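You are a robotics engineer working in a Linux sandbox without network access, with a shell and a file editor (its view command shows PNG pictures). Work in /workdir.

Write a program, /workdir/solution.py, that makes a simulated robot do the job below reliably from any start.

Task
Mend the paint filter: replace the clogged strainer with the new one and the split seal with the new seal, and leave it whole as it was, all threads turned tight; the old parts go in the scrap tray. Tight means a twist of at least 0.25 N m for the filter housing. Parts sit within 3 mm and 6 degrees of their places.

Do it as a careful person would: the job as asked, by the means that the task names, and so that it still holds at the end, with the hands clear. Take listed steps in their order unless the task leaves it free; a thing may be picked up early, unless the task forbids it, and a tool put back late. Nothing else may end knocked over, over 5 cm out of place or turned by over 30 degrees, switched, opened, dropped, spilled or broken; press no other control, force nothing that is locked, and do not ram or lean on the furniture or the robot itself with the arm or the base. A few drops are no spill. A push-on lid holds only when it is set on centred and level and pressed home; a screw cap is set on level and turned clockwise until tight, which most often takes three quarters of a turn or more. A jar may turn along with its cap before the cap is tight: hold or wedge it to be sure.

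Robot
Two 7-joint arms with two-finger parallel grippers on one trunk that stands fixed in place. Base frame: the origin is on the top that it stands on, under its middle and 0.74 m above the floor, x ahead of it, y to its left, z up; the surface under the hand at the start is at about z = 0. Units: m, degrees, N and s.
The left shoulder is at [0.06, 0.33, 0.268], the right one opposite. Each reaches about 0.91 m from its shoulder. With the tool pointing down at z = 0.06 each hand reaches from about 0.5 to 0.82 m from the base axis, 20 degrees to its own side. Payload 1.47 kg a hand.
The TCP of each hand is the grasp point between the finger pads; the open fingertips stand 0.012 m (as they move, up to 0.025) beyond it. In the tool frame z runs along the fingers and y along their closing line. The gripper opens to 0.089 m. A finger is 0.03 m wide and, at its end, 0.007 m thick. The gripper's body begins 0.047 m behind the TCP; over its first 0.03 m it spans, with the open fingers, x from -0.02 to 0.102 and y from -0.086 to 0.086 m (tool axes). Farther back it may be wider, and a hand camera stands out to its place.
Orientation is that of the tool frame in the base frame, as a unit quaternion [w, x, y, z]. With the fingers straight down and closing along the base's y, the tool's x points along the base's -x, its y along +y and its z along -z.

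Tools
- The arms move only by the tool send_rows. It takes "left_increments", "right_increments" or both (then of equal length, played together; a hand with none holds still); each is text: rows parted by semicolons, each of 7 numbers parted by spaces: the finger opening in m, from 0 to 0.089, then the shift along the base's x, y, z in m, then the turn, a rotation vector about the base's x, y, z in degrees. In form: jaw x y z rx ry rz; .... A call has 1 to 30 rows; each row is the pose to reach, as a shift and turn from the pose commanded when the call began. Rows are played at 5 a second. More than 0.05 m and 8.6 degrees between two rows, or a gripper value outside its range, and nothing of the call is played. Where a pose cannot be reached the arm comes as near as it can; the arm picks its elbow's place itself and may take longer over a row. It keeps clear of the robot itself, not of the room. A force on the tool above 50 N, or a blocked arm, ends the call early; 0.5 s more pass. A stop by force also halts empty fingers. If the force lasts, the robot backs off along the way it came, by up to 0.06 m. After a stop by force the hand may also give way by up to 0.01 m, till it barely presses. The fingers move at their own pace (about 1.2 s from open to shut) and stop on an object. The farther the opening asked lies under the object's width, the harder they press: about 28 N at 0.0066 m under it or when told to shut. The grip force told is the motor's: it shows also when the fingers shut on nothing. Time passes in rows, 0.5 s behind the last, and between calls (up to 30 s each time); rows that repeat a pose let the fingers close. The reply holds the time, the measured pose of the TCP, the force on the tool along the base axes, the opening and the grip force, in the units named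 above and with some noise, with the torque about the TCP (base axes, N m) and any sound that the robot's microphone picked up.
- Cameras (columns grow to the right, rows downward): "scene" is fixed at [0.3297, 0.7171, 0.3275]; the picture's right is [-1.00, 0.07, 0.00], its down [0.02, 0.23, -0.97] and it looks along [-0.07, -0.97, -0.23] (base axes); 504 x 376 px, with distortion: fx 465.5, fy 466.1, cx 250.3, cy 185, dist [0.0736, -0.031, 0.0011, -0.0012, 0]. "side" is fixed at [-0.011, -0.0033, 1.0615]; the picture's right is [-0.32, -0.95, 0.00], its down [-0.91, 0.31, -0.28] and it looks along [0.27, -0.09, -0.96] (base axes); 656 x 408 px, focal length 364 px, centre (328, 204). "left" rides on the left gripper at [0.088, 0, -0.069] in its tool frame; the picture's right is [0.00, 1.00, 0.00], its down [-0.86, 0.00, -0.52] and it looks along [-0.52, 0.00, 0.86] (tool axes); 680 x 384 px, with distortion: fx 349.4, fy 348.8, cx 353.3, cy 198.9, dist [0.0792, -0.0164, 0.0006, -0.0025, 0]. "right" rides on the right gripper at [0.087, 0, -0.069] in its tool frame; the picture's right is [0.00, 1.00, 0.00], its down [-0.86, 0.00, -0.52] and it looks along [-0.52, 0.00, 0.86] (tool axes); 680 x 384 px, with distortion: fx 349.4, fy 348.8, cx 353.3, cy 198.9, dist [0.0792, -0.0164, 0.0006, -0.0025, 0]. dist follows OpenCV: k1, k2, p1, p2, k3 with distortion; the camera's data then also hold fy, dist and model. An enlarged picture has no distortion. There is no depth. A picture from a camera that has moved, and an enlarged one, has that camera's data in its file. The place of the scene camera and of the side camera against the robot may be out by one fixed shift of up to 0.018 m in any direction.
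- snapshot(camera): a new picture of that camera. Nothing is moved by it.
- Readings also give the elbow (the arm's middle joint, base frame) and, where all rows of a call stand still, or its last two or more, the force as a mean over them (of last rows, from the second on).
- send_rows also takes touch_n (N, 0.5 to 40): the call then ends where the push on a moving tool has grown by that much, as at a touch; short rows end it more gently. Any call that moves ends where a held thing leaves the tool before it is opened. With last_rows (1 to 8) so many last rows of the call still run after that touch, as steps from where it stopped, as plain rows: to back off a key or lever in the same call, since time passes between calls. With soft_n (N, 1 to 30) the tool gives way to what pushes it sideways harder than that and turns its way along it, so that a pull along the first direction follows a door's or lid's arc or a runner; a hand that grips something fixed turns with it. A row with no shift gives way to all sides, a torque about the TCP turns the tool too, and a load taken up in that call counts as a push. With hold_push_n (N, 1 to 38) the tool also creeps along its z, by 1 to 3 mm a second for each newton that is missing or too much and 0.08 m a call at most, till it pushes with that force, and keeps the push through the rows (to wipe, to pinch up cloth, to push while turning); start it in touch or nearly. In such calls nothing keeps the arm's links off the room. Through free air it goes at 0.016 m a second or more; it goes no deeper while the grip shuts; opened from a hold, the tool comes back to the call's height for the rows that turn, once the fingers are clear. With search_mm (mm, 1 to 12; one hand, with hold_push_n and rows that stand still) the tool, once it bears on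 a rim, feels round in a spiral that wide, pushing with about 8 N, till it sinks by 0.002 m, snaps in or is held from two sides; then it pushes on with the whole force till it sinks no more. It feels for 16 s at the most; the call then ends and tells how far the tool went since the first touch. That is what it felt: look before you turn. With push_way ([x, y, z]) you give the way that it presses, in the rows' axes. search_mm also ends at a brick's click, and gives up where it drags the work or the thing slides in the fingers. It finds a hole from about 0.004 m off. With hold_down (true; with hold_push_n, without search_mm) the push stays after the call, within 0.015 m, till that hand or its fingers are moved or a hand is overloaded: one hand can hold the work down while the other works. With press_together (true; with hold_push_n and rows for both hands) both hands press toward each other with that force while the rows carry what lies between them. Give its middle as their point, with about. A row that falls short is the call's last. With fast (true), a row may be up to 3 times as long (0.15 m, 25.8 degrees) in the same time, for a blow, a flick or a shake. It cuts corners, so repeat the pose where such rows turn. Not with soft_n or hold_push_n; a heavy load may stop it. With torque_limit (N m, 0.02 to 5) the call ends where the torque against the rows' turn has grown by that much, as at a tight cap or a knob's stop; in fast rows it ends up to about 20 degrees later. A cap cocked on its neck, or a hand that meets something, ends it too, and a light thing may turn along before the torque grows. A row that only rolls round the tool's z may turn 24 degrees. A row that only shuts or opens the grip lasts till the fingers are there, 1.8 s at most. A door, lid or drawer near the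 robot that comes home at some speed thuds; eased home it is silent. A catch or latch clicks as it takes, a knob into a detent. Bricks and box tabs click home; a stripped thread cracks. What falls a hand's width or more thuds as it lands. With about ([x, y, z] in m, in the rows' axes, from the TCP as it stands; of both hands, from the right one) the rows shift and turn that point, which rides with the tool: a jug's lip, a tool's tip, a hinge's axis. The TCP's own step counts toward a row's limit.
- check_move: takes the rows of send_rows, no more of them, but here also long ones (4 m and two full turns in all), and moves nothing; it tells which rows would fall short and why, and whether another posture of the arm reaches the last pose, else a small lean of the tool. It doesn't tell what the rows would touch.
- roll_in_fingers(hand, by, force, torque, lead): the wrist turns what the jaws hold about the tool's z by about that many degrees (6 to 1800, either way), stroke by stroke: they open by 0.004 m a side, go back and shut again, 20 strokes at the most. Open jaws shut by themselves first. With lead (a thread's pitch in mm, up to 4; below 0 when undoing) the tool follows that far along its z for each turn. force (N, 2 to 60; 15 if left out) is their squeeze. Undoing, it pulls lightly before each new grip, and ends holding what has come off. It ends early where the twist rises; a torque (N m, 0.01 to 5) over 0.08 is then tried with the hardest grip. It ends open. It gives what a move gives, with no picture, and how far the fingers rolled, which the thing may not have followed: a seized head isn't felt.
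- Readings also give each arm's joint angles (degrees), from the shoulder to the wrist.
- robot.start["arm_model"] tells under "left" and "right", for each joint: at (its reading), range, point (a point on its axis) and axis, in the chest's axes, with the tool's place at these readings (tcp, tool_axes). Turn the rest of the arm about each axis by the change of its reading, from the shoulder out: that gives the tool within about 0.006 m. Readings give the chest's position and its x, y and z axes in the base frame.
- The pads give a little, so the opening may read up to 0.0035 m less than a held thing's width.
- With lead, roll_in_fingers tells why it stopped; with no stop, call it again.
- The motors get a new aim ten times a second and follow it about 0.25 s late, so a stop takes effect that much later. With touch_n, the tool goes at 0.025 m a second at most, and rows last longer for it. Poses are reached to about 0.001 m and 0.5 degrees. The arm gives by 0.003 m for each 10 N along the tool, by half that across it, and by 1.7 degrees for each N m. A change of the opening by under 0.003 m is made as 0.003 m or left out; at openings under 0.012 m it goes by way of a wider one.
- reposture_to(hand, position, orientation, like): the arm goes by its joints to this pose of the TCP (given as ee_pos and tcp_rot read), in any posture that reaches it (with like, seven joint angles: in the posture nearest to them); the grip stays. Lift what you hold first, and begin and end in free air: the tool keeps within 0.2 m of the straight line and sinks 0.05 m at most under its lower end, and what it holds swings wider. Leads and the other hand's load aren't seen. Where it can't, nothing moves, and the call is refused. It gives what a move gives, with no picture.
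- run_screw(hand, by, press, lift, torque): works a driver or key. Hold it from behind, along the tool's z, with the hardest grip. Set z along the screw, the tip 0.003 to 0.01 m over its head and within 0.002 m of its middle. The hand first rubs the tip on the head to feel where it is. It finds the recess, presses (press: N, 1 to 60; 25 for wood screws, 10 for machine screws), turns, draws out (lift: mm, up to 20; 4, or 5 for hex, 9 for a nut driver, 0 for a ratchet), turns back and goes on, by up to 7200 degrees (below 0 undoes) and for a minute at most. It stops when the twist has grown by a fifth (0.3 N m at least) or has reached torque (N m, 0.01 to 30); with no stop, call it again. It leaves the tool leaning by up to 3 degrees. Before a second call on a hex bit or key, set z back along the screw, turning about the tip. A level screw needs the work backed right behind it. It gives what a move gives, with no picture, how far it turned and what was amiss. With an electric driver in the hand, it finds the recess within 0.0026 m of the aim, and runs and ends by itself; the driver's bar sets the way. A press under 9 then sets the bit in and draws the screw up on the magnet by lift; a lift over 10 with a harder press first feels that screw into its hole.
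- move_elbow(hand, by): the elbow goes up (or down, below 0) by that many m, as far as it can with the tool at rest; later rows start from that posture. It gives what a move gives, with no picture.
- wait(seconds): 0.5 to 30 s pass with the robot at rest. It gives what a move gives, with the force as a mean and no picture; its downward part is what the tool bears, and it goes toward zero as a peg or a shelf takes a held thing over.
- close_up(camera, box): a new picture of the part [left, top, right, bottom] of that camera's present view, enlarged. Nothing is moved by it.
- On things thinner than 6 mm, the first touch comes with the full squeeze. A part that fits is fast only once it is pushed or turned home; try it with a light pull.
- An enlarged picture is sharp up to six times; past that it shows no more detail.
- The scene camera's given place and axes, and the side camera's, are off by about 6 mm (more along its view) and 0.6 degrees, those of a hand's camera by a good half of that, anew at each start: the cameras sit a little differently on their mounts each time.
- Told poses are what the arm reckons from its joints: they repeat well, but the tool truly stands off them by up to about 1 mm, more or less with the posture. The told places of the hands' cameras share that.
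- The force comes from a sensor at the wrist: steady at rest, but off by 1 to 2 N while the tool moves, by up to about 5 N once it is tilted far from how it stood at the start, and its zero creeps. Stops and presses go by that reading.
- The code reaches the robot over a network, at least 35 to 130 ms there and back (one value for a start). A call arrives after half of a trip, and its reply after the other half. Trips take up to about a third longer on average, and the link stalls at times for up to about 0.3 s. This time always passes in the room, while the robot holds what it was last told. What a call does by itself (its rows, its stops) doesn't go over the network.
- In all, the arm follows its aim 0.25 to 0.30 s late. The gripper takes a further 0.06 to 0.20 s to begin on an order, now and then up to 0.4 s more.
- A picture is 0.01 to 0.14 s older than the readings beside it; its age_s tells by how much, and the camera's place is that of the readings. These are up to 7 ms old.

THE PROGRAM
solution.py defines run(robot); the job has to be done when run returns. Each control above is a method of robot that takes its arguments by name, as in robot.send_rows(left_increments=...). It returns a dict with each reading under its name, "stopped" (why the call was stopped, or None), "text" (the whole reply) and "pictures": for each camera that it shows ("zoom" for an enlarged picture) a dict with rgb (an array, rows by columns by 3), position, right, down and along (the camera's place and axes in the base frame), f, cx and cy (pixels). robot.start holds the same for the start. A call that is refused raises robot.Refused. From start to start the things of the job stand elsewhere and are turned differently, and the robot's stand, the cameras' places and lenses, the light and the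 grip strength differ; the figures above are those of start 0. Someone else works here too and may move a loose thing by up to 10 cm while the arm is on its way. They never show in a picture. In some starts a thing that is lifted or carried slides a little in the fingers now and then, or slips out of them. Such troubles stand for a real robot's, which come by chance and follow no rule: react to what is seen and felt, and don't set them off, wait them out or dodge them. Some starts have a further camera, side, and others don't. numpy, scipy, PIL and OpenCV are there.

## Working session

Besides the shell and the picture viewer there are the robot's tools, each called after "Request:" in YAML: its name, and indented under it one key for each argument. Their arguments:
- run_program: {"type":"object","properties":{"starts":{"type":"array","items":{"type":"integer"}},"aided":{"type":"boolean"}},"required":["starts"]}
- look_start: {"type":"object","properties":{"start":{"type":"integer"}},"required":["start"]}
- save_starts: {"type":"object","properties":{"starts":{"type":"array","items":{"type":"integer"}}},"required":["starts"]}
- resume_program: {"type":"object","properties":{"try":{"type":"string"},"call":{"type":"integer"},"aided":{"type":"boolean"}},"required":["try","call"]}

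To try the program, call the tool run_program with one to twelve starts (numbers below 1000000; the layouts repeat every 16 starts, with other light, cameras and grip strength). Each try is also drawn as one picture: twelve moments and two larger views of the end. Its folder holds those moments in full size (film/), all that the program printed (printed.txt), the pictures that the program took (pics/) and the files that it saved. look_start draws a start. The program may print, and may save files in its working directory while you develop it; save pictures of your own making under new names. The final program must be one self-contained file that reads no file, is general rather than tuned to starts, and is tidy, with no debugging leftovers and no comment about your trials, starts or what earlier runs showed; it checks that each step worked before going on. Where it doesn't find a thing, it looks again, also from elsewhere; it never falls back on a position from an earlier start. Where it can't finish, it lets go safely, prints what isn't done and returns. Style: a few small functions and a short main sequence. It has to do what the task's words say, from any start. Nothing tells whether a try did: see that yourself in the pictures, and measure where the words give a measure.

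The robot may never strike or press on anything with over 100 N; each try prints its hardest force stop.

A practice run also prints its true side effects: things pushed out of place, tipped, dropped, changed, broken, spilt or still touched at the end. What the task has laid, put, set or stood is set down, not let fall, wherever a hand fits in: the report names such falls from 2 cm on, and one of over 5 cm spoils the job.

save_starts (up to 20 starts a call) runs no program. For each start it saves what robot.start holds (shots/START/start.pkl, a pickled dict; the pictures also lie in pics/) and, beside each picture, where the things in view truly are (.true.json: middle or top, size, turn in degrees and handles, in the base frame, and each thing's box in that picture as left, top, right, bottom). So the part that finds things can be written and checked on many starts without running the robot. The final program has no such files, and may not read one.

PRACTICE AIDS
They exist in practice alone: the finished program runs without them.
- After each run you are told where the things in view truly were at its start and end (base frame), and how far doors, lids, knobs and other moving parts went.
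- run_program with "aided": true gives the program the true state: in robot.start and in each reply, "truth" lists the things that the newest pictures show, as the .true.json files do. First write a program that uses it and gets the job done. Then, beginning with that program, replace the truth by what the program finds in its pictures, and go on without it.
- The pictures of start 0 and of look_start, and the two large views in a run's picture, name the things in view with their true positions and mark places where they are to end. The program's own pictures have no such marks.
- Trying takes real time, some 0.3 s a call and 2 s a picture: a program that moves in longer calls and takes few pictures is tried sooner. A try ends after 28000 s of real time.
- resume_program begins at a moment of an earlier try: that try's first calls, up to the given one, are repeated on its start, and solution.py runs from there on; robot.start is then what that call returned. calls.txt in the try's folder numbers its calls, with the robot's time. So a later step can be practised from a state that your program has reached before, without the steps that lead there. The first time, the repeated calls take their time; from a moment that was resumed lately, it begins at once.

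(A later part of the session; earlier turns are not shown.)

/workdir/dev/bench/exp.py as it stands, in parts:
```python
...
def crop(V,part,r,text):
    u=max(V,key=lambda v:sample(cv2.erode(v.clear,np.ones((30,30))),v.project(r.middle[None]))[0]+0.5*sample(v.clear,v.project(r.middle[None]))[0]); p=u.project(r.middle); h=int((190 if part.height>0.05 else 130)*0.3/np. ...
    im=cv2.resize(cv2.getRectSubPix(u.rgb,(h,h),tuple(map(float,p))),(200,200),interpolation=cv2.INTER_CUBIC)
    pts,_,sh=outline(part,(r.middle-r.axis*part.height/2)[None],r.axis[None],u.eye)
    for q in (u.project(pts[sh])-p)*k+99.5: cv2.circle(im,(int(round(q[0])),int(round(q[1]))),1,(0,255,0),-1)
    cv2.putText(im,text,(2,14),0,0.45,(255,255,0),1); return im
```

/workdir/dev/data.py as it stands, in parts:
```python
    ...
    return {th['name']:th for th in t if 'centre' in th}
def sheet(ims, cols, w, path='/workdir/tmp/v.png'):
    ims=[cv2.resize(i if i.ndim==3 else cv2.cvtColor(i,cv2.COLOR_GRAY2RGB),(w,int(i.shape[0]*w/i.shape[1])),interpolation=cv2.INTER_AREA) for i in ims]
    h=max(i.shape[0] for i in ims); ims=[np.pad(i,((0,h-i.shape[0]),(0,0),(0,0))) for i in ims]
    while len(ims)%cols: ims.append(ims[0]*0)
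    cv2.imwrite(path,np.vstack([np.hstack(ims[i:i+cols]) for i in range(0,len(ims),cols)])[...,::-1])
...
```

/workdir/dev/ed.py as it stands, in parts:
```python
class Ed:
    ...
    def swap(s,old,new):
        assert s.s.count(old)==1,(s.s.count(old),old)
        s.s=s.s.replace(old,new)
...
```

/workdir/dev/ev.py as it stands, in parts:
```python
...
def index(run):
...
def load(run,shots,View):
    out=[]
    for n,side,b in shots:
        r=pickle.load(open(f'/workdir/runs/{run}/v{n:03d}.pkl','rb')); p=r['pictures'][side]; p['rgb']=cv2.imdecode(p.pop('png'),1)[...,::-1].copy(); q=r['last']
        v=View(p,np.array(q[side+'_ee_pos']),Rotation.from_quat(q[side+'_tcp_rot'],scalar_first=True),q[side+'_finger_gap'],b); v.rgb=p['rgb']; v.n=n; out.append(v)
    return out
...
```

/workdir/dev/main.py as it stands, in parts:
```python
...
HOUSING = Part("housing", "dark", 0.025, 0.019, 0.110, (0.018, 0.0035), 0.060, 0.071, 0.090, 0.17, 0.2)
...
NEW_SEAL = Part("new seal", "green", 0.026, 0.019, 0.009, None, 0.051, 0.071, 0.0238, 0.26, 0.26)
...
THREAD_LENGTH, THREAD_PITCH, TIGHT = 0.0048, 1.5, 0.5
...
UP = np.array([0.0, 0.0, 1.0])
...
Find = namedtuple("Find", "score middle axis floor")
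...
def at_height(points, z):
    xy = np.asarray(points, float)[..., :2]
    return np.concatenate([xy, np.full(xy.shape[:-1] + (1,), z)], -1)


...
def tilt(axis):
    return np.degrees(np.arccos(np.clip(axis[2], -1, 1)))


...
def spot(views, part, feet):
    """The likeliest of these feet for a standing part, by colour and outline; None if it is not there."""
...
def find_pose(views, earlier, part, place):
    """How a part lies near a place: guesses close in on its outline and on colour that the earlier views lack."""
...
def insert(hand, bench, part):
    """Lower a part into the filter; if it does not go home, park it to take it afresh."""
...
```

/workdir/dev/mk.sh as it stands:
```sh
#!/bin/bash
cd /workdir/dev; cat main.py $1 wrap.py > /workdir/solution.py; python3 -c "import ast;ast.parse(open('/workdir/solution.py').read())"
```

```bash
cd /workdir && sed -n 896,910p dev/main.py; cat dev/wrap.py; cat dev/slipper.py; cat dev/st.sh; cat dev/ed.py; ls runs | tail
```

```text
    try:
        hand, bench = survey(robot)
        dbg('survey', hand.side, *[(p.name, np.round(f, 3), TRUE(p.name)) for p, f in bench.feet.items()], bench.tray, TRUE('scrap tray'))
        centre_on_filter(hand, bench)
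        while steps:
            move(hand, bench, *steps[0])
            steps.pop(0)
    except (Trouble, robot.Refused) as trouble:
        if hand:
            withdraw(hand)
        print(f"Stopped: {trouble}. Not done:", ", ".join(f"{put.__name__.replace('_', ' ')} the {part.name}" for part, put in steps))


# ---- development wrapper ----
import pickle as _pickle, time as _time, builtins as _b
class _Spy:
    def __init__(s, robot):
        s._r = robot; s.start = robot.start; s.Refused = robot.Refused; s.n = 0; s.f = open('log.txt', 'w'); s.truth = {}; s.seenmove = set(); s.fresh = set(); s.last = {}
        s.keep('start', robot.start)
    def keep(s, name, r):
        if 'truth' in r:
            t = r['truth']; t = t['things'] if isinstance(t, dict) else t
            new = {th['name']: th for th in t if 'centre' in th}
            for k, th in new.items():
                o = s.truth.get(k)
                if o and k in ('scrap tray', 'leaflet', 'new seal', 'new strainer') and k not in s.seenmove and np.linalg.norm(np.subtract(o['centre'], th['centre'])) > 0.004 and abs(o['centre'][2] - th['centre'][2]) < 0.01:
                    s.f.write(f">> MOVED {k} {o['centre']} -> {th['centre']} yaw {o['yaw']}->{th['yaw']}\n"); s.seenmove.add(k)
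            s.truth.update(new); s.fresh = set(new)
        if r.get('pictures'):
            q = dict(r); q['last'] = s.last; q['pictures'] = {k: {a: b for a, b in v.items() if a != 'rgb'} | {'png': cv2.imencode('.png', v['rgb'][..., ::-1])[1]} for k, v in r['pictures'].items()}
            _pickle.dump(q, open(f'v{s.n:03d}.pkl', 'wb'))
    def __getattr__(s, name):
        def call(**k):
            s.n += 1
            a = {x: (y.split(';')[-1].strip() + f' /{y.count(";") + 1}' if x.endswith('increments') else y) for x, y in k.items()}
            try: r = getattr(s._r, name)(**k)
            except s.Refused as e:
                s.f.write(f'#{s.n} {name} {a} REFUSED {e}\n'); s.f.flush(); raise
            h = k.get('hand') or ('right' if 'right_increments' in k or k.get('camera') == 'right' else 'left')
            extra = ' | '.join(l for l in r['text'].split('\n') if not l.startswith(('left_', 'right_', 'chest', 'clock', 'stops so', 'left joints', 'right joints')))
            if name == 'wait': pass
            elif name == 'snapshot': s.f.write(f'#{s.n} snap {k["camera"]}\n')
            elif h + '_ee_pos' in r:
                s.f.write(f"#{s.n} t={r['clock']} {name} {list(a.values())} p={r[h+'_ee_pos']} F={r[h+'_contact_force']} Tz={r[h+'_torque'][2]} gap={r[h+'_finger_gap']} g={r[h+'_grip_force']} q={[round(v) for v in r[h+'_joint angles']]} {extra}\n")
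            else: s.f.write(f'#{s.n} {name} {a} {extra}\n')
            if 'left_ee_pos' in r: s.last = {x: y for x, y in r.items() if x.endswith(('ee_pos', 'tcp_rot', 'finger_gap'))}
            s.f.flush(); s.keep(name, r)
            return r
        return call
_run = run
def run(robot):
    global SPY
    SPY = _Spy(robot)
    def both(*a):
        _b.print(*a); SPY.f.write('>> ' + ' '.join(map(str, a)) + '\n'); SPY.f.flush()
    globals()['print'] = both
    _run(SPY)
def dbg(*a):
    SPY.f.write('.. ' + ' '.join(str(np.round(x, 4)) if isinstance(x, (np.ndarray, float, np.floating)) else str(x) for x in a) + '\n'); SPY.f.flush()

def TRUE(name):
    name = name if name in SPY.truth else 'filter ' + name
    t = SPY.truth.get(name)
    return None if t is None else f"T{t['centre']}t{t['tilt']}" + ('' if name in SPY.fresh else '?')
def HELD(hand, part):
    name = part.name if part.name in SPY.truth else 'filter ' + part.name
    t = SPY.truth.get(name)
    if t is None: return None
    return f"inhand {np.round(hand.tool.inv().apply(t['centre'] - hand.position) * 1000, 1)} tilt {t['tilt']} gap {hand.read('finger_gap')}" + ('' if name in SPY.fresh else '?')

# ---- practice: let parts fall at a random moment of a carry ----
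_SLIP = {'at': None, 'done': set()}
_lower, _play, _swing, _move = lower, Hand.play, Hand.swing, move
def _fall(hand, way):
    keep = hand.jaw; hand.jaw = min(float(hand.read('finger_gap')) + 0.012, OPEN); _SLIP['at'] = None
    _play(hand, [[*(way * (k + 1) * 0.02), 0, 0, 0] for k in range(3)]); hand.jaw = 0; _play(hand, [[0] * 6] * 3)
    dbg('INJECTED', hand.position)
    raise Slipped
def lower(hand, bench, part, poses, near=0.02):
    if _SLIP['want'] and _SLIP['step'] not in _SLIP['done']:
        _SLIP['done'].add(_SLIP['step']); _SLIP['at'] = float(hand.reply['clock']) + _SLIP['rng'].uniform(0.8, 10.5)
    try: return _lower(hand, bench, part, poses, near)
    finally: _SLIP['at'] = None
def _p(self, rows, **o):
    if _SLIP['at'] is not None:
        n = int((_SLIP['at'] - float(self.reply['clock'])) / 0.2)
        if n < len(rows):
            if n > 0: _play(self, rows[:n], **o)
            _fall(self, np.zeros(3))
    return _play(self, rows, **o)
def _s(self, point, aim, joints):
    if _SLIP['at'] is not None and _SLIP['at'] - float(self.reply['clock']) < 2.5 and apart(point, self.position) > 0.07:
        way = unit(point - self.position); f = np.clip((_SLIP['at'] - float(self.reply['clock'])) / 2.5, 0.05, 1)
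        _swing(self, self.position + f * (point - 0.06 * way - self.position), aim, joints)
        _fall(self, way)
    return _swing(self, point, aim, joints)
Hand.play, Hand.swing = _p, _s
def move(hand, bench, part, put):
    if 'rng' not in _SLIP: _SLIP['rng'] = np.random.default_rng(int(abs(hand.robot.start['pictures']['left']['position'][0]) * 1e6) + int(_time.time()))
    _SLIP['step'] = (part.name, put.__name__); _SLIP['want'] = _SLIP['rng'].random() < CHANCE
    dbg('STEP', *_SLIP['step'])
    _move(hand, bench, part, put)
CHANCE = 0.4
#!/bin/bash
grep -E "^(\.\.|>> [^M])|REFUSED|fell short|short|left the tool|its limit|blocked" /workdir/runs/$1/log.txt | grep -vE "^\.\.   (cand|pose |tray)|^\.\. (survey|axis)" | sed -E 's/np\.float64//g; s/array//g; s/ +/ /g; s/ q=\[[^]]*\]//; s/ F \[.*//; s/reposture_to \[.(left|right)., \[[^]]*\], \[[^]]*\], \[[^]]*\]\]/repo \1/' | cut -c1-${2:-170}
class Ed:
    def __init__(s, f='/workdir/dev/main.py'): s.f=f; s.s=open(f).read()
    def swap(s,old,new):
        assert s.s.count(old)==1,(s.s.count(old),old)
        s.s=s.s.replace(old,new)
    def between(s,a,b,new):
        assert s.s.count(a)==1,(s.s.count(a),a)
        i=s.s.index(a); j=s.s.index(b,i+1) if b else len(s.s)
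        s.s=s.s[:i]+new+s.s[j:]
    def __enter__(s): return s
    def __exit__(s,t,*a):
        if t is None: open(s.f,'w').write(s.s)
020_start64
021_start65
021_start66
021_start67
021_start69
021_start71
021_start72
021_start73
021_start74
022_start75
```

```bash
cd /workdir/dev && cp main.py main_v5.py && python3 - <<'E'
from ed import Ed
with Ed() as e:
    e.swap("""    if tilt(axis) < 8 and abs(middle[2] - place[2] - part.height / 2) < 0.007:
        foot = spot(views, part, at_height(middle, place[2])[None])
        if foot is not None:
            return Find(1.5 * scores.max(), foot + part.height / 2 * UP, UP, place[2])
""","""    level = place[2] + THREAD_LENGTH * (part is HOUSING and place[2] > 0)
    if tilt(axis) < 8 and abs(middle[2] - level - part.height / 2) < 0.007:
        foot = spot(views, part, at_height(middle, level)[None])
        if foot is not None:
            return Find(1.5 * scores.max(), foot + part.height / 2 * UP, UP, place[2])
""")
E
sed -i 's/^CHANCE = .*/CHANCE = 0.5/' slipper.py; ./mk.sh slipper.py; cat bench/b5.py | head -60
```

```text
from exp import *
k=int(sys.argv[1]); benches={}; f=open(f'/workdir/tmp/b5_{k}.txt','w')
def cyl(part,foot): return foot+np.vstack([circle(part.radius+0.003,z,16) for z in (0,part.height+0.008)])
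F=[]
sel=[g for g in E if not sys.argv[2:] or g['part'] in sys.argv[2:]]
for g in sel[:len(sel)//2] if k==0 else sel[len(sel)//2:]:
    V=ev.load(g['run'],g['shots'],View); part=P[g['part']]; c=np.array(g['T'][g['part']]['centre']); t0=time.time()
    if g['run'] not in benches:
        benches={}; S=ev.load(g['run'],g['survey'],View); b=Bench(S); b.take_loose_things_off_the_map(); benches={g['run']:b}
    b=benches[g['run']]
    for name,t in g['T'].items():
        if name in P and P[name] is not part and (t['tilt']<5 or t['tilt']>175) and t['foot_top_z'][0]<0.02:
            for v in V: v.hide(cyl(P[name],at_height(np.array(t['centre']),t['foot_top_z'][0])))
    earlier=() if 'new' in part.name else b.views
    places=at_height(GRID[(b.ground<0.1)&(apart(GRID,V[0].tcp)<1.2*g['z'])],0)
    s=f"{g['part'][:9]:9} z{g['z']:.1f} {g['run'][-2:]} t{g['T'][part.name]['tilt']:3} h{c[2]*1000:3.0f} d{apart(c,V[0].tcp):.2f}"
    for p in leads(V,earlier,part,places)+[at_height(b.axis,part.seat)]:
        r=find_pose(V,earlier,part,p); err=np.linalg.norm(r.middle-c)
        if err>0.02 and r.score>0.2: F.append(crop(V,part,r,f"{part.name[:7]} z{g['z']:.1f} {g['run'][-2:]} s{r.score*100:.0f}"))
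        s+=f" {'S' if p[2] else ''}{'*' if err<0.009 else '+' if err<0.02 else ''}{r.score*100:.0f}{'U' if r.axis is UP else ''}"
    print(s,f'({time.time()-t0:.0f}s)',file=f,flush=True)
pickle.dump(F,open(f'/workdir/tmp/b5_{k}.pkl','wb'))
```

Request:
run_program:
  starts: [76]
  aided: true

```text
start 76: the program ran to its end; ended at 1742 s after 919 calls; force stops 0; side effects: pf old mesh was dropped, not set down; picture: runs/023_start76/film.png
truly, at the start (base frame, m): new seal middle [0.33, -0.036, 0.005], turned -1.0 degrees; new strainer middle [0.37, -0.148, 0.035], turned -133.0 degrees; filter housing middle [0.3, -0.17, 0.117], turned -90.0 degrees; split seal middle [0.3, -0.17, 0.056], turned -90.0 degrees; scrap tray top [0.154, 0.035, 0.004], turned -7.0 degrees; leaflet middle [0.517, 0.075, 0.133], turned -86.0 degrees; scrap tray middle [0.154, 0.035, 0.018], turned -7.0 degrees
truly, at the end (base frame, m): filter core middle [0.318, 0.07, 0.048], turned -24.0 degrees; new seal middle [0.3, -0.172, 0.056], turned -35.0 degrees; new strainer middle [0.37, -0.148, 0.035], turned -133.0 degrees; filter housing middle [0.28, 0.192, 0.057], turned 22.0 degrees; clogged strainer middle [0.112, 0.074, 0.039], turned 62.0 degrees; split seal middle [0.191, 0.031, 0.009], turned 68.0 degrees; scrap tray top [0.154, 0.035, 0.004], turned -7.0 degrees
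Stopped: the new seal could not be put in its place. Not done: insert the new seal, insert the core, insert the new strainer, insert the retainer, screw on the housing
```

```bash
cd /workdir && dev/st.sh 023_start76 200 | grep -vE "let go .* True|poses|^.. far|tray" | tail -120
```

```text
.. STEP housing take_off
.. grasp housing True off [ 0.3 -0.8 0.4]
.. touch housing 3.3
.. STEP retainer park
.. grasp retainer True off [-0.2 -0. 1.1]
.. INJECTED [0.3005 0.3302 0.2267]
.. slipped retainer [0.3005 0.3302 0.2267]
.. near retainer 0.0364 [0.1645 0.0915 0.0572] 79.5241 81.9416 T[0.28, 0.417, 0.013]t140?
.. near retainer 0.4071 [0.262 0.4686 0.0227] 141.0073 -69.6317 T[0.259, 0.473, 0.012]t140?
.. grasp retainer True off [-0.0011 0.6098 -0.3534]
.. tip retainer 21 0.0299 1.2722
.. touch retainer 7.8392
.. near retainer 0.4872 [ 0.2001 -0.0894 0.0227] 90.3863 -163.5389 T[0.196, -0.092, 0.014]t90
.. grasp retainer True off [ 0.2586 -0.1513 0.2711]
.. tip retainer 72 0.0239 0.3577
.. touch retainer 3.128
.. near retainer 0.632 [0.3698 0.1051 0.015 ] 4.7614 -129.9462 T[0.372, 0.105, 0.011]t0
.. grasp retainer True off [-0.1794 -0.1061 0.1598]
.. tip retainer -11 0.0289 0.0455
.. touch retainer 7.8827
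.. near retainer 0.9512 [0.3431 0.0749 0.008 ] 0.0 0.0 T[0.344, 0.074, 0.011]t0
.. grasp retainer True off [-0.0428 -0.0822 0.1 ]
.. touch retainer -0.2
.. STEP clogged strainer scrap
.. grasp clogged strainer True off [0.4 0.3 0.5]
.. INJECTED [0.1135 0.0734 0.2636]
.. slipped clogged strainer [0.1135 0.0734 0.2636]
.. near clogged strainer 0.3953 [0.1217 0.0318 0.0247] 84.5477 95.5529 T[0.12, 0.027, 0.017]t90
.. grasp clogged strainer True off [-0.3373 -0.5272 -0.2275]
.. tip clogged strainer 66 0.0655 0.0076
.. touch clogged strainer -2.9447
.. near clogged strainer 0.6616 [0.3535 0.0868 0.035 ] 0.0 0.0 T[0.355, 0.086, 0.035]t0
.. grasp clogged strainer True off [0.4136 0.2933 0.5 ]
.. touch clogged strainer 0.3
.. STEP core park
.. grasp core True off [ 0.6 -0.3 0.1]
.. INJECTED [0.3198 0.0696 0.2752]
.. slipped core [0.3198 0.0696 0.2752]
.. near core 0.3932 [0.2688 0.0221 0.0118] 85.3994 44.7226 T[0.269, 0.021, 0.008]t90
.. grasp core True off [-0.1575 0.1611 -0.2216]
.. tip core 70 0.0701 0.0065
.. touch core 1.5625
.. near core 0.8862 [0.3517 0.0836 0.047 ] 0.0 0.0 T[0.351, 0.082, 0.048]t180
.. grasp core True off [ 0.3736 0.2288 -0.1 ]
.. touch core -0.2
.. STEP split seal scrap
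.. grasp split seal True off [-0.2 -0. 0.8]
.. touch split seal 0.8
.. STEP new seal insert
.. locate new seal guess [ 0.3309 -0.035 0. ] [ 0.3289 -0.0338 0. ] 3 T[0.33, -0.036, 0.005]t0
.. grasp new seal True off [-0. 0.1 0.3]
.. INJECTED [ 0.3009 -0.1682 0.1545]
.. slipped new seal [ 0.3009 -0.1682 0.1545]
.. near new seal 0.525 [ 0.3011 -0.1682 0.0641] 10.1715 155.9369 T[0.301, -0.169, 0.056]t0
.. grasp new seal False off [-0.628 -2.0943 1.997 ]
.. near new seal 0.5555 [ 0.3021 -0.1686 0.0614] 12.8765 173.0878 T[0.302, -0.17, 0.056]t0
.. grasp new seal False off [-0.1146 -1.7483 4.7814]
.. near new seal 0.5434 [ 0.3017 -0.1703 0.0615] 13.1573 122.6904 T[0.301, -0.171, 0.056]t0
.. grasp new seal False off [-0.7167 -1.5722 4.8178]
.. near new seal 0.5558 [ 0.2997 -0.1706 0.0607] 11.7359 56.4715 T[0.3, -0.172, 0.056]t0
.. grasp new seal False off [-0.1145 0.1877 5.3293]
.. near new seal 0.5477 [ 0.3009 -0.1709 0.0608] 12.1127 115.4777 T[0.3, -0.172, 0.056]t0
#699 t=1346.5 send_rows ['0.00000 0.00000 0.00000 0.00000 0.00000 0.00000 0.00000 /3'] p=[0.2993, -0.1669, 0.0873] F=[-0.5, 1.4, -0.2] Tz=-0.16 gap=0.036 g=27.6 stopped in row 3 (left hand): the held 
.. slipped new seal [ 0.2993 -0.1669 0.0873]
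.. near new seal 0.5461 [ 0.2995 -0.1703 0.0616] 14.2454 54.694 T[0.299, -0.171, 0.056]t0
.. grasp new seal False off [0.3088 0.344 4.4003]
.. near new seal 0.552 [ 0.2996 -0.1708 0.0611] 12.8321 60.5844 T[0.3, -0.172, 0.056]t0
.. grasp new seal False off [-0.1528 -0.2602 5.053 ]
.. near new seal 0.548 [ 0.3009 -0.1707 0.0612] 12.9671 119.2474 T[0.3, -0.172, 0.056]t0
.. grasp new seal False off [-1.9605 -1.8648 4.8129]
.. near new seal 0.5478 [ 0.302 -0.1682 0.0617] 14.0681 -178.6378 T[0.302, -0.169, 0.056]t0
.. grasp new seal False off [ 0.1327 -1.5816 4.576 ]
.. near new seal 0.5452 [ 0.3021 -0.17 0.0609] 11.8661 124.6016 T[0.302, -0.171, 0.056]t0
.. grasp new seal False off [-1.3663 -1.4772 5.4346]
.. near new seal 0.5424 [ 0.301 -0.1706 0.0606] 10.6866 120.0965 T[0.3, -0.171, 0.056]t0
.. grasp new seal False off [-0.1121 -1.3628 5.5451]
.. near new seal 0.5384 [ 0.3003 -0.1706 0.061 ] 12.0092 61.107 T[0.3, -0.172, 0.056]t0
.. grasp new seal False off [-0.1994 0.8071 5.1092]
.. near new seal 0.5448 [ 0.3011 -0.1705 0.0603] 11.3568 117.1475 T[0.301, -0.172, 0.056]t0
.. grasp new seal False off [-0.56 -1.5693 5.7399]
>> Stopped: the new seal could not be put in its place. Not done: insert the new seal, insert the core, insert the new strainer, insert the retainer, screw on the housing
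```

View /workdir/runs/023_start76/film.png

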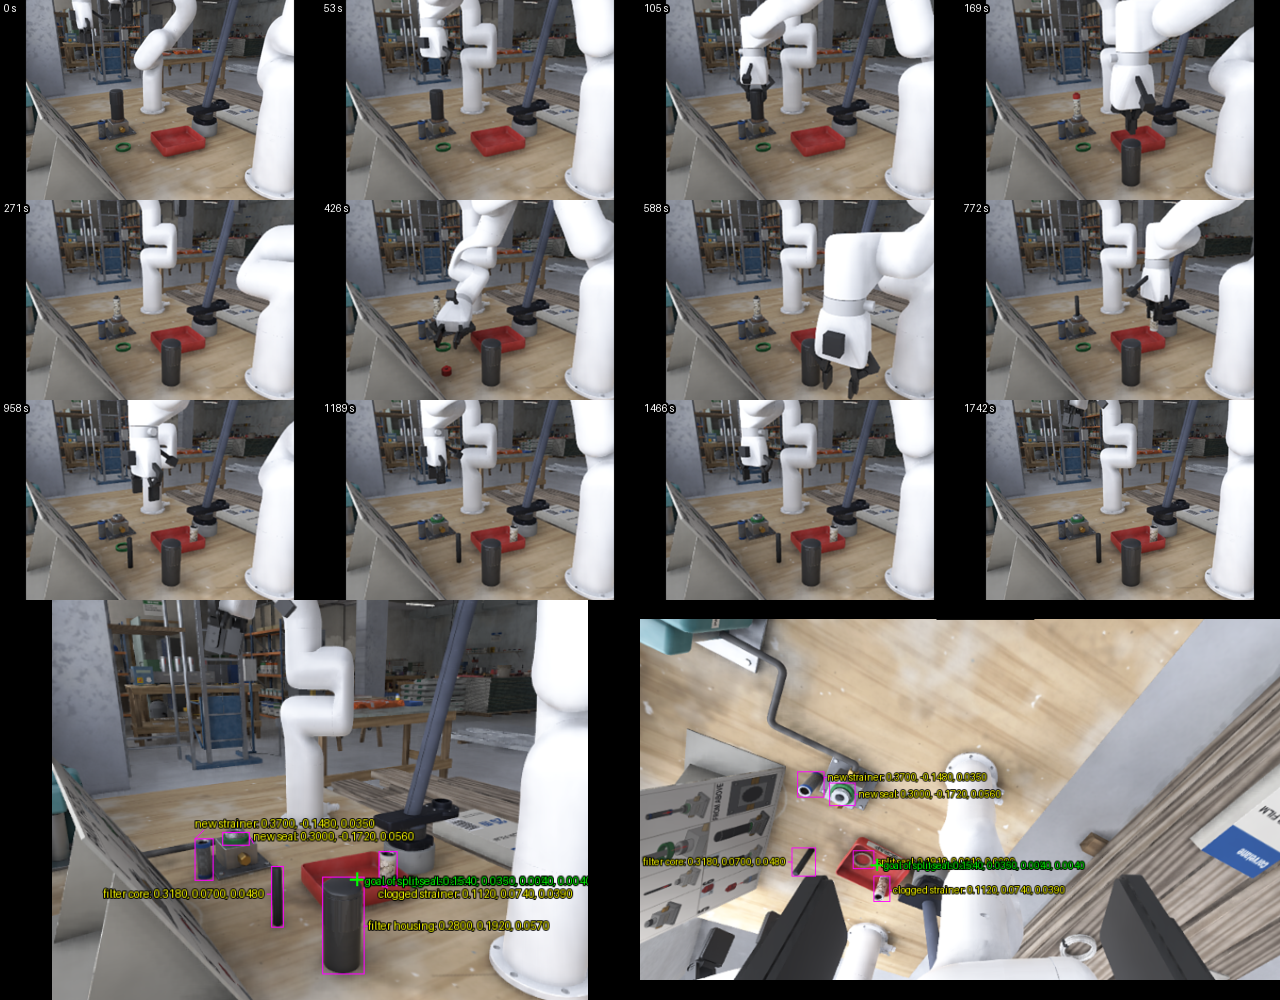

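```bash
cd /workdir && grep -n "INJECTED \[ 0.3009" -A60 runs/023_start76/log.txt | cut -c1-210 | sed -E 's/ q=\[[^]]*\]//' | grep -v reposture | head -70; cat /tmp/a.py; cat dev/bench/exp.py; cat dev/ev.py
```

```text
644:.. INJECTED [ 0.3009 -0.1682  0.1545]
645-.. slipped new seal [ 0.3009 -0.1682  0.1545]
646-#565 t=1106.5 send_rows ['0.06100 0.00000 0.00000 0.00000 0.00000 0.00000 0.00000 /3'] p=[0.3009, -0.1682, 0.1545] F=[0.2, 0.4, -0.9] Tz=-0.02 gap=0.0612 g=0.1 
647-#566 t=1108.7 send_rows ['0.06100 0.00000 0.00000 0.06550 -0.12916 0.09776 0.01817 /8'] p=[0.3009, -0.1681, 0.22] F=[0.1, 0.4, -0.9] Tz=-0.02 gap=0.0612 g=0.0 
648-#567 t=1110.5 send_rows ['0.08900 0.00000 0.00000 0.00000 0.00000 0.00000 0.00000 /3'] p=[0.3009, -0.1681, 0.22] F=[0.0, 0.4, -1.1] Tz=-0.02 gap=0.0887 g=0.0 
650-#570 snap left
652-#573 snap left
654-#576 snap left
656-#579 snap left
658-#582 snap left
660-#585 snap left
661-..   pose new seal [ 0.315 -0.185  0.   ] [ 0.3016 -0.1684  0.0624] [-0.2835  0.0972  0.954 ] 0.395
662-..   pose new seal [ 0.3007 -0.1688  0.051 ] [ 0.3011 -0.1682  0.0641] [-0.1612  0.072   0.9843] 0.525
663-.. far new seal 0.22 [0.4  0.53] [ 0.3011 -0.1682  0.0641] T[0.301, -0.169, 0.056]t0
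664-.. near new seal 0.525 [ 0.3011 -0.1682  0.0641] 10.1715 155.9369 T[0.301, -0.169, 0.056]t0
665-..   poses new seal 108 [(-135, -15, 0.095), (-115, -15, 0.113), (64, -15, 0.12)]
668-#588 t=1142.2 send_rows ['0.06100 0.00003 0.00039 -0.00040 0.16670 0.14448 0.11711 /2'] p=[0.2974, -0.1661, 0.2193] F=[-0.6, 0.6, -1.1] Tz=-0.03 gap=0.0609 g=0.0 
669-#589 t=1148.2 send_rows ['0.06100 -0.00067 -0.00041 -0.12590 -0.15827 -0.39011 0.08089 /27', 6] p=[0.2962, -0.1661, 0.0939] F=[-0.5, 0.6, -0.9] Tz=-0.04 gap=0.0609 g=0.1 
670-#590 t=1150.0 send_rows ['0.06100 0.00053 -0.00041 -0.00850 0.16175 0.03001 0.00783 /6', 6] p=[0.2964, -0.1672, 0.0853] F=[-0.6, 0.6, -1.0] Tz=-0.03 gap=0.0609 g=0.0 
671-#591 t=1151.8 send_rows ['0.00000 0.00000 0.00000 0.00000 0.00000 0.00000 0.00000 /3'] p=[0.2961, -0.1686, 0.0874] F=[-0.6, -3.0, 0.8] Tz=0.24 gap=0.036 g=28.1 
672-.. grasp new seal False off [-0.628  -2.0943  1.997 ] F [-0.6493 -3.0282 -0.639 ]
673-#592 t=1154.1 send_rows ['0.06100 0.00000 0.00000 0.00000 0.00000 0.00000 0.00000 /3'] p=[0.2961, -0.1687, 0.0874] F=[-0.5, 0.7, -1.2] Tz=-0.04 gap=0.0609 g=0.2 
674-#593 t=1157.7 send_rows ['0.06100 0.00000 0.00000 0.13260 0.23070 0.24867 -0.22123 /15'] p=[0.2964, -0.1668, 0.2177] F=[-0.4, 0.9, -1.1] Tz=-0.05 gap=0.0609 g=0.0 
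675-#594 t=1159.2 send_rows ['0.08900 0.00000 0.00000 0.00000 0.00000 0.00000 0.00000 /3'] p=[0.2964, -0.1668, 0.2176] F=[-0.5, 0.8, -1.1] Tz=-0.05 gap=0.0887 g=0.0 
677-#597 snap left
679-#600 snap left
681-#603 snap left
683-#606 snap left
685-#609 snap left
687-#612 snap left
688-..   pose new seal [ 0.31  -0.185  0.   ] [ 0.3007 -0.1686  0.0628] [0.0506 0.0984 0.9939] 0.4343
689-..   pose new seal [ 0.27  -0.135  0.   ] [ 0.3006 -0.161   0.0295] [-0.0511 -0.8831  0.4663] 0.0964
690-..   pose new seal [ 0.3007 -0.1688  0.051 ] [ 0.3021 -0.1686  0.0614] [-0.2212  0.0268  0.9749] 0.5555
691-.. far new seal 0.22 [0.43 0.1  0.56] [ 0.3021 -0.1686  0.0614] T[0.302, -0.17, 0.056]t0
692-.. near new seal 0.5555 [ 0.3021 -0.1686  0.0614] 12.8765 173.0878 T[0.302, -0.17, 0.056]t0
693-..   poses new seal 108 [(-115, -15, 0.101), (-135, -15, 0.11), (64, -15, 0.135)]
696-#615 t=1191.0 send_rows ['0.06100 -0.00009 -0.00015 0.00000 -0.24224 0.17414 0.08372 /2'] p=[0.2967, -0.1682, 0.22] F=[-0.3, 0.9, -1.2] Tz=-0.06 gap=0.0609 g=0.0 
697-#616 t=1196.9 send_rows ['0.06100 0.00021 -0.00005 -0.12948 0.34067 -0.06805 0.04485 /27', 6] p=[0.2972, -0.1684, 0.0903] F=[-0.3, 0.8, -1.1] Tz=-0.04 gap=0.0609 g=0.1 
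698-#617 t=1198.5 send_rows ['0.06100 -0.00029 0.00015 -0.00778 -0.12862 0.06051 0.09869 /5', 6] p=[0.2969, -0.1683, 0.0827] F=[-0.2, 0.9, -1.2] Tz=-0.06 gap=0.0609 g=0.1 
699-#618 t=1200.3 send_rows ['0.00000 0.00000 0.00000 0.00000 0.00000 0.00000 0.00000 /3'] p=[0.2968, -0.17, 0.0873] F=[-0.8, 2.5, 6.6] Tz=0.0 gap=0.0364 g=27.8 
700-.. grasp new seal False off [-0.1146 -1.7483  4.7814] F [-0.9263  2.4598 -6.5986]
701-#619 t=1202.5 send_rows ['0.06100 0.00000 0.00000 0.00000 0.00000 0.00000 0.00000 /3'] p=[0.2968, -0.17, 0.0873] F=[-0.2, 0.9, -1.2] Tz=-0.05 gap=0.0604 g=0.1 
702-#620 t=1206.1 send_rows ['0.06100 0.00000 0.00000 0.13270 0.37062 -0.18163 -0.18229 /15'] p=[0.2962, -0.1684, 0.2154] F=[-0.1, 1.1, -1.0] Tz=-0.07 gap=0.0604 g=0.1 
703-#621 t=1207.9 send_rows ['0.08900 0.00000 0.00000 0.00000 0.00000 0.00000 0.00000 /3'] p=[0.2962, -0.1684, 0.2153] F=[0.0, 1.0, -1.1] Tz=-0.06 gap=0.0887 g=0.1 
import sys; sys.path.insert(0,'/workdir/dev')
import main, data, numpy as np, cv2
main.dbg=lambda *a:None
V=data.jobviews(sys.argv[1],main.View,sys.argv[2])
a,b=int(sys.argv[3]),int(sys.argv[4])
V=V[a:b]
for v in V: print(v.n,v.tag[:100])
data.sheet([v.rgb for v in V],3,600)
import sys,time,pickle; sys.path.insert(0,'/workdir/dev')
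import ev, main, data
from main import *
main.dbg=lambda *a:None
P={p.name:p for p in (HOUSING,RETAINER,CORE,NEW_STRAINER,NEW_SEAL,OLD_STRAINER,OLD_SEAL)}
E=pickle.load(open('/workdir/tmp/events.pkl','rb'))
def hide(view,part,foot):
    pts=foot+np.vstack([circle(part.radius+0.003,z,16) for z in (0,part.height+(part.knob[1] if part.knob else 0)+0.003)])
    cv2.fillConvexPoly(view.clear,cv2.convexHull(view.project(pts).astype(np.int32)),0)
def hide_ball(view,c,r):
    pts=c+r*unit(np.random.default_rng(0).normal(size=(200,3)))
    cv2.fillConvexPoly(view.clear,cv2.convexHull(view.project(pts).astype(np.int32)),0)
def ridge(view,eps=0.03):
    if not hasattr(view,'_r'):
        xx,xy,yy=view.slopes; n=cv2.dilate(xx+yy,np.ones((5,5)))+eps**2; view._r=(xx/n,xy/n,yy/n)
    return view._r
def edge_terms(view,points,tangents,shown,mode):
    pixels=view.project(points)
    x,y=np.moveaxis(unit(view.project(points+1e-3*tangents)-pixels+1e-12),-1,0)
    xx,xy,yy=(sample(im,pixels) for im in (ridge(view) if mode[0]=='r' else view.slopes))
    c=np.maximum((xx-yy)*(y*y-x*x)-4*xy*x*y,0)
    e={'raw':lambda:c**0.25,'tanh':lambda:np.tanh(c**0.25/0.35),'r25':lambda:c**0.25,'r50':lambda:c**0.5,'cap':lambda:np.minimum(c**0.25/0.35,1)}[mode[1:] if mode[0]=='_' else mode]()
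    w=sample(view.clear,pixels)*shown/shown.sum(-1,keepdims=True)
    return (e*w).sum(-1),w.sum(-1)
def fp(views,part,place,mode='_raw',prior=0.3,veto=True):
    random=np.random.default_rng(0)
    inside=colour_points(part)[0]-part.height/2*UP
    images=[view.colour(part.colour)*view.clear for view in views]
    kinds=random.choice([[1,1,1],[1,1,0.01],[0.01,0.01,1]],30000,p=[0.45,0.45,0.1])
    axes=unit(random.normal(size=kinds.shape)*kinds)
    middles=place+random.choice(square(0.01+part.height/2,0.002),len(axes))+resting_height(part,axes)[:,None]*UP
    for spread,kept,brood in SWARM:
        points=middles[:,None]+inside@frames(axes,UP+0.01)
        pixels=[view.project(points) for view in views]
        seen=prior+sum(sample(view.clear,at).mean(-1) for view,at in zip(views,pixels))
        colour=sum(sample(image,at).mean(-1) for image,at in zip(images,pixels))/seen
        if veto: colour=colour*np.prod([1-sample(view.bench,at).mean(-1) for view,at in zip(views,pixels)],0)
        feet=middles-axes*part.height/2
        edges=1
        if len(axes)<=5000:
            e,w=np.sum([edge_terms(view,*outline(part,feet,axes,view.eye),mode) for view in views],0); edges=e/(w+prior)
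        floating=middles[:,2]-place[2]-resting_height(part,axes)
        scores=colour*edges**2/(1+np.minimum(abs(floating),0.01)/0.04)
        best=np.repeat(np.argsort(-scores)[:kept],brood)
        middles=middles[best]+random.normal(0,spread,(len(best),3))
        axes=unit(axes[best]+random.normal(0,spread/max(part.height/2,part.radius),(len(best),3)))
    return scores.max(),colour[best[0]],edges[best[0]],middles[0],axes[0],seen[best[0]]-prior
def known(g,V,part):
    for name,t in g['T'].items():
        if name in P and P[name] is not part and (t['tilt']<5 or t['tilt']>175) and t['foot_top_z'][0]<0.02:
            for v in V: v.bench; hide(v,P[name],at_height(np.array(t['centre']),t['foot_top_z'][0]))

def crop(V,part,r,text):
    u=max(V,key=lambda v:sample(cv2.erode(v.clear,np.ones((30,30))),v.project(r.middle[None]))[0]+0.5*sample(v.clear,v.project(r.middle[None]))[0]); p=u.project(r.middle); h=int((190 if part.height>0.05 else 130)*0.3/np.linalg.norm(u.eye-r.middle)); k=200/h
    im=cv2.resize(cv2.getRectSubPix(u.rgb,(h,h),tuple(map(float,p))),(200,200),interpolation=cv2.INTER_CUBIC)
    pts,_,sh=outline(part,(r.middle-r.axis*part.height/2)[None],r.axis[None],u.eye)
    for q in (u.project(pts[sh])-p)*k+99.5: cv2.circle(im,(int(round(q[0])),int(round(q[1]))),1,(0,255,0),-1)
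    cv2.putText(im,text,(2,14),0,0.45,(255,255,0),1); return im
"""Search events (groups of views of a lost part) with truth, for offline tests."""
import re, glob, pickle, cv2, numpy as np
from scipy.spatial.transform import Rotation
from data import truth
NAMES=['housing','retainer','core','new strainer','new seal','clogged strainer','split seal']
def index(run):
    L=open(f'/workdir/runs/{run}/log.txt').read().split('\n'); bias=np.zeros(3); pend=[]; groups=[]; T={}; survey=None
    for l in L:
        m=re.match(r'#(\d+) snap (\w+)',l)
        if m: pend.append((int(m[1]),m[2],bias))
        elif l.startswith('.. ') and not l.startswith('..  '):
            if pend:
                fresh={}
                for n,_,_ in pend:
                    r=pickle.load(open(f'/workdir/runs/{run}/v{n:03d}.pkl','rb')); fresh.update({k.replace('filter ',''):t for k,t in truth(r).items()}); z=r['last'][pend[0][1]+'_ee_pos'][2]
                T={**T,**fresh}
                if survey is None: survey=pend[:10]
                name=[k for k in NAMES if re.match(r'\.\. (fallen low|fallen high|far|near|look) '+k,l)]
                if name: groups.append(dict(run=run,shots=pend,part=name[0],T=T,fresh=name[0] in fresh,z=z,survey=survey,tag=l[3:]))
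            pend=[]
            m=re.search(r'bias \[([^]]*)\]',l)
            if m: bias=np.array([float(x) for x in m[1].split()])
    return groups
def load(run,shots,View):
    out=[]
    for n,side,b in shots:
        r=pickle.load(open(f'/workdir/runs/{run}/v{n:03d}.pkl','rb')); p=r['pictures'][side]; p['rgb']=cv2.imdecode(p.pop('png'),1)[...,::-1].copy(); q=r['last']
        v=View(p,np.array(q[side+'_ee_pos']),Rotation.from_quat(q[side+'_tcp_rot'],scalar_first=True),q[side+'_finger_gap'],b); v.rgb=p['rgb']; v.n=n; out.append(v)
    return out
if __name__=='__main__':
    import sys
    E=[]; seen=set()
    for run in sorted(r.split('/')[-1] for pat in sys.argv[1:] for r in glob.glob('/workdir/runs/'+pat)):
        for g in index(run):
            if not g['fresh']: continue
            c=g['T'][g['part']]['centre']; key=(run,g['part'],tuple(np.round(c,2)),round(g['z'],1))
            if key in seen or c[2]<0: continue
            seen.add(key); E.append(g)
    pickle.dump(E,open('/workdir/tmp/events.pkl','wb'))
    import collections; print(len(E),collections.Counter((g['part'],round(g['z'],1)) for g in E))
```

```bash
cd /workdir/dev/bench && cat > /tmp/s.py <<'E'
import sys; sys.path.insert(0,'/workdir/dev/bench')
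from exp import *
G=[g for g in ev.index('023_start76') if g['part']=='new seal']
g=G[1]; V=ev.load(g['run'],g['shots'],View); part=NEW_SEAL
c=np.array(g['T']['new seal']['centre']); print(g['T']['new seal'])
r=find_pose(V,(),part,np.array([0.3007,-0.1688,0.051])); print(r)
t=Find(0,np.array([c[0],c[1],0.0555]),UP,0)
ims=[np.vstack([cv2.resize(crop([v],part,x,''),(300,300)) for x in (r,t)]) for v in V[:5]]
cv2.imwrite('/workdir/tmp/v.png',np.hstack(ims)[...,::-1])
main.dbg=print
print(spot(V,part,np.array([[0.3007,-0.1688,0.051]])))
E
python3 /tmp/s.py
```

```text
{'name': 'new seal', 'centre': [0.302, -0.17, 0.056], 'size': [0.052, 0.052, 0.009], 'yaw': -27.0, 'tilt': 0, 'foot_top_z': [0.051, 0.06]}
Find(score=np.float64(0.5505903721851969), middle=array([ 0.30213584, -0.16869204,  0.06123115]), axis=array([-0.21822462,  0.00791528,  0.97586647]), floor=np.float64(0.051))
  cand new seal [ 0.3007 -0.1688  0.051 ] 0.6935471 0.4793955259685696 6
[ 0.3015 -0.1685  0.051 ]
```

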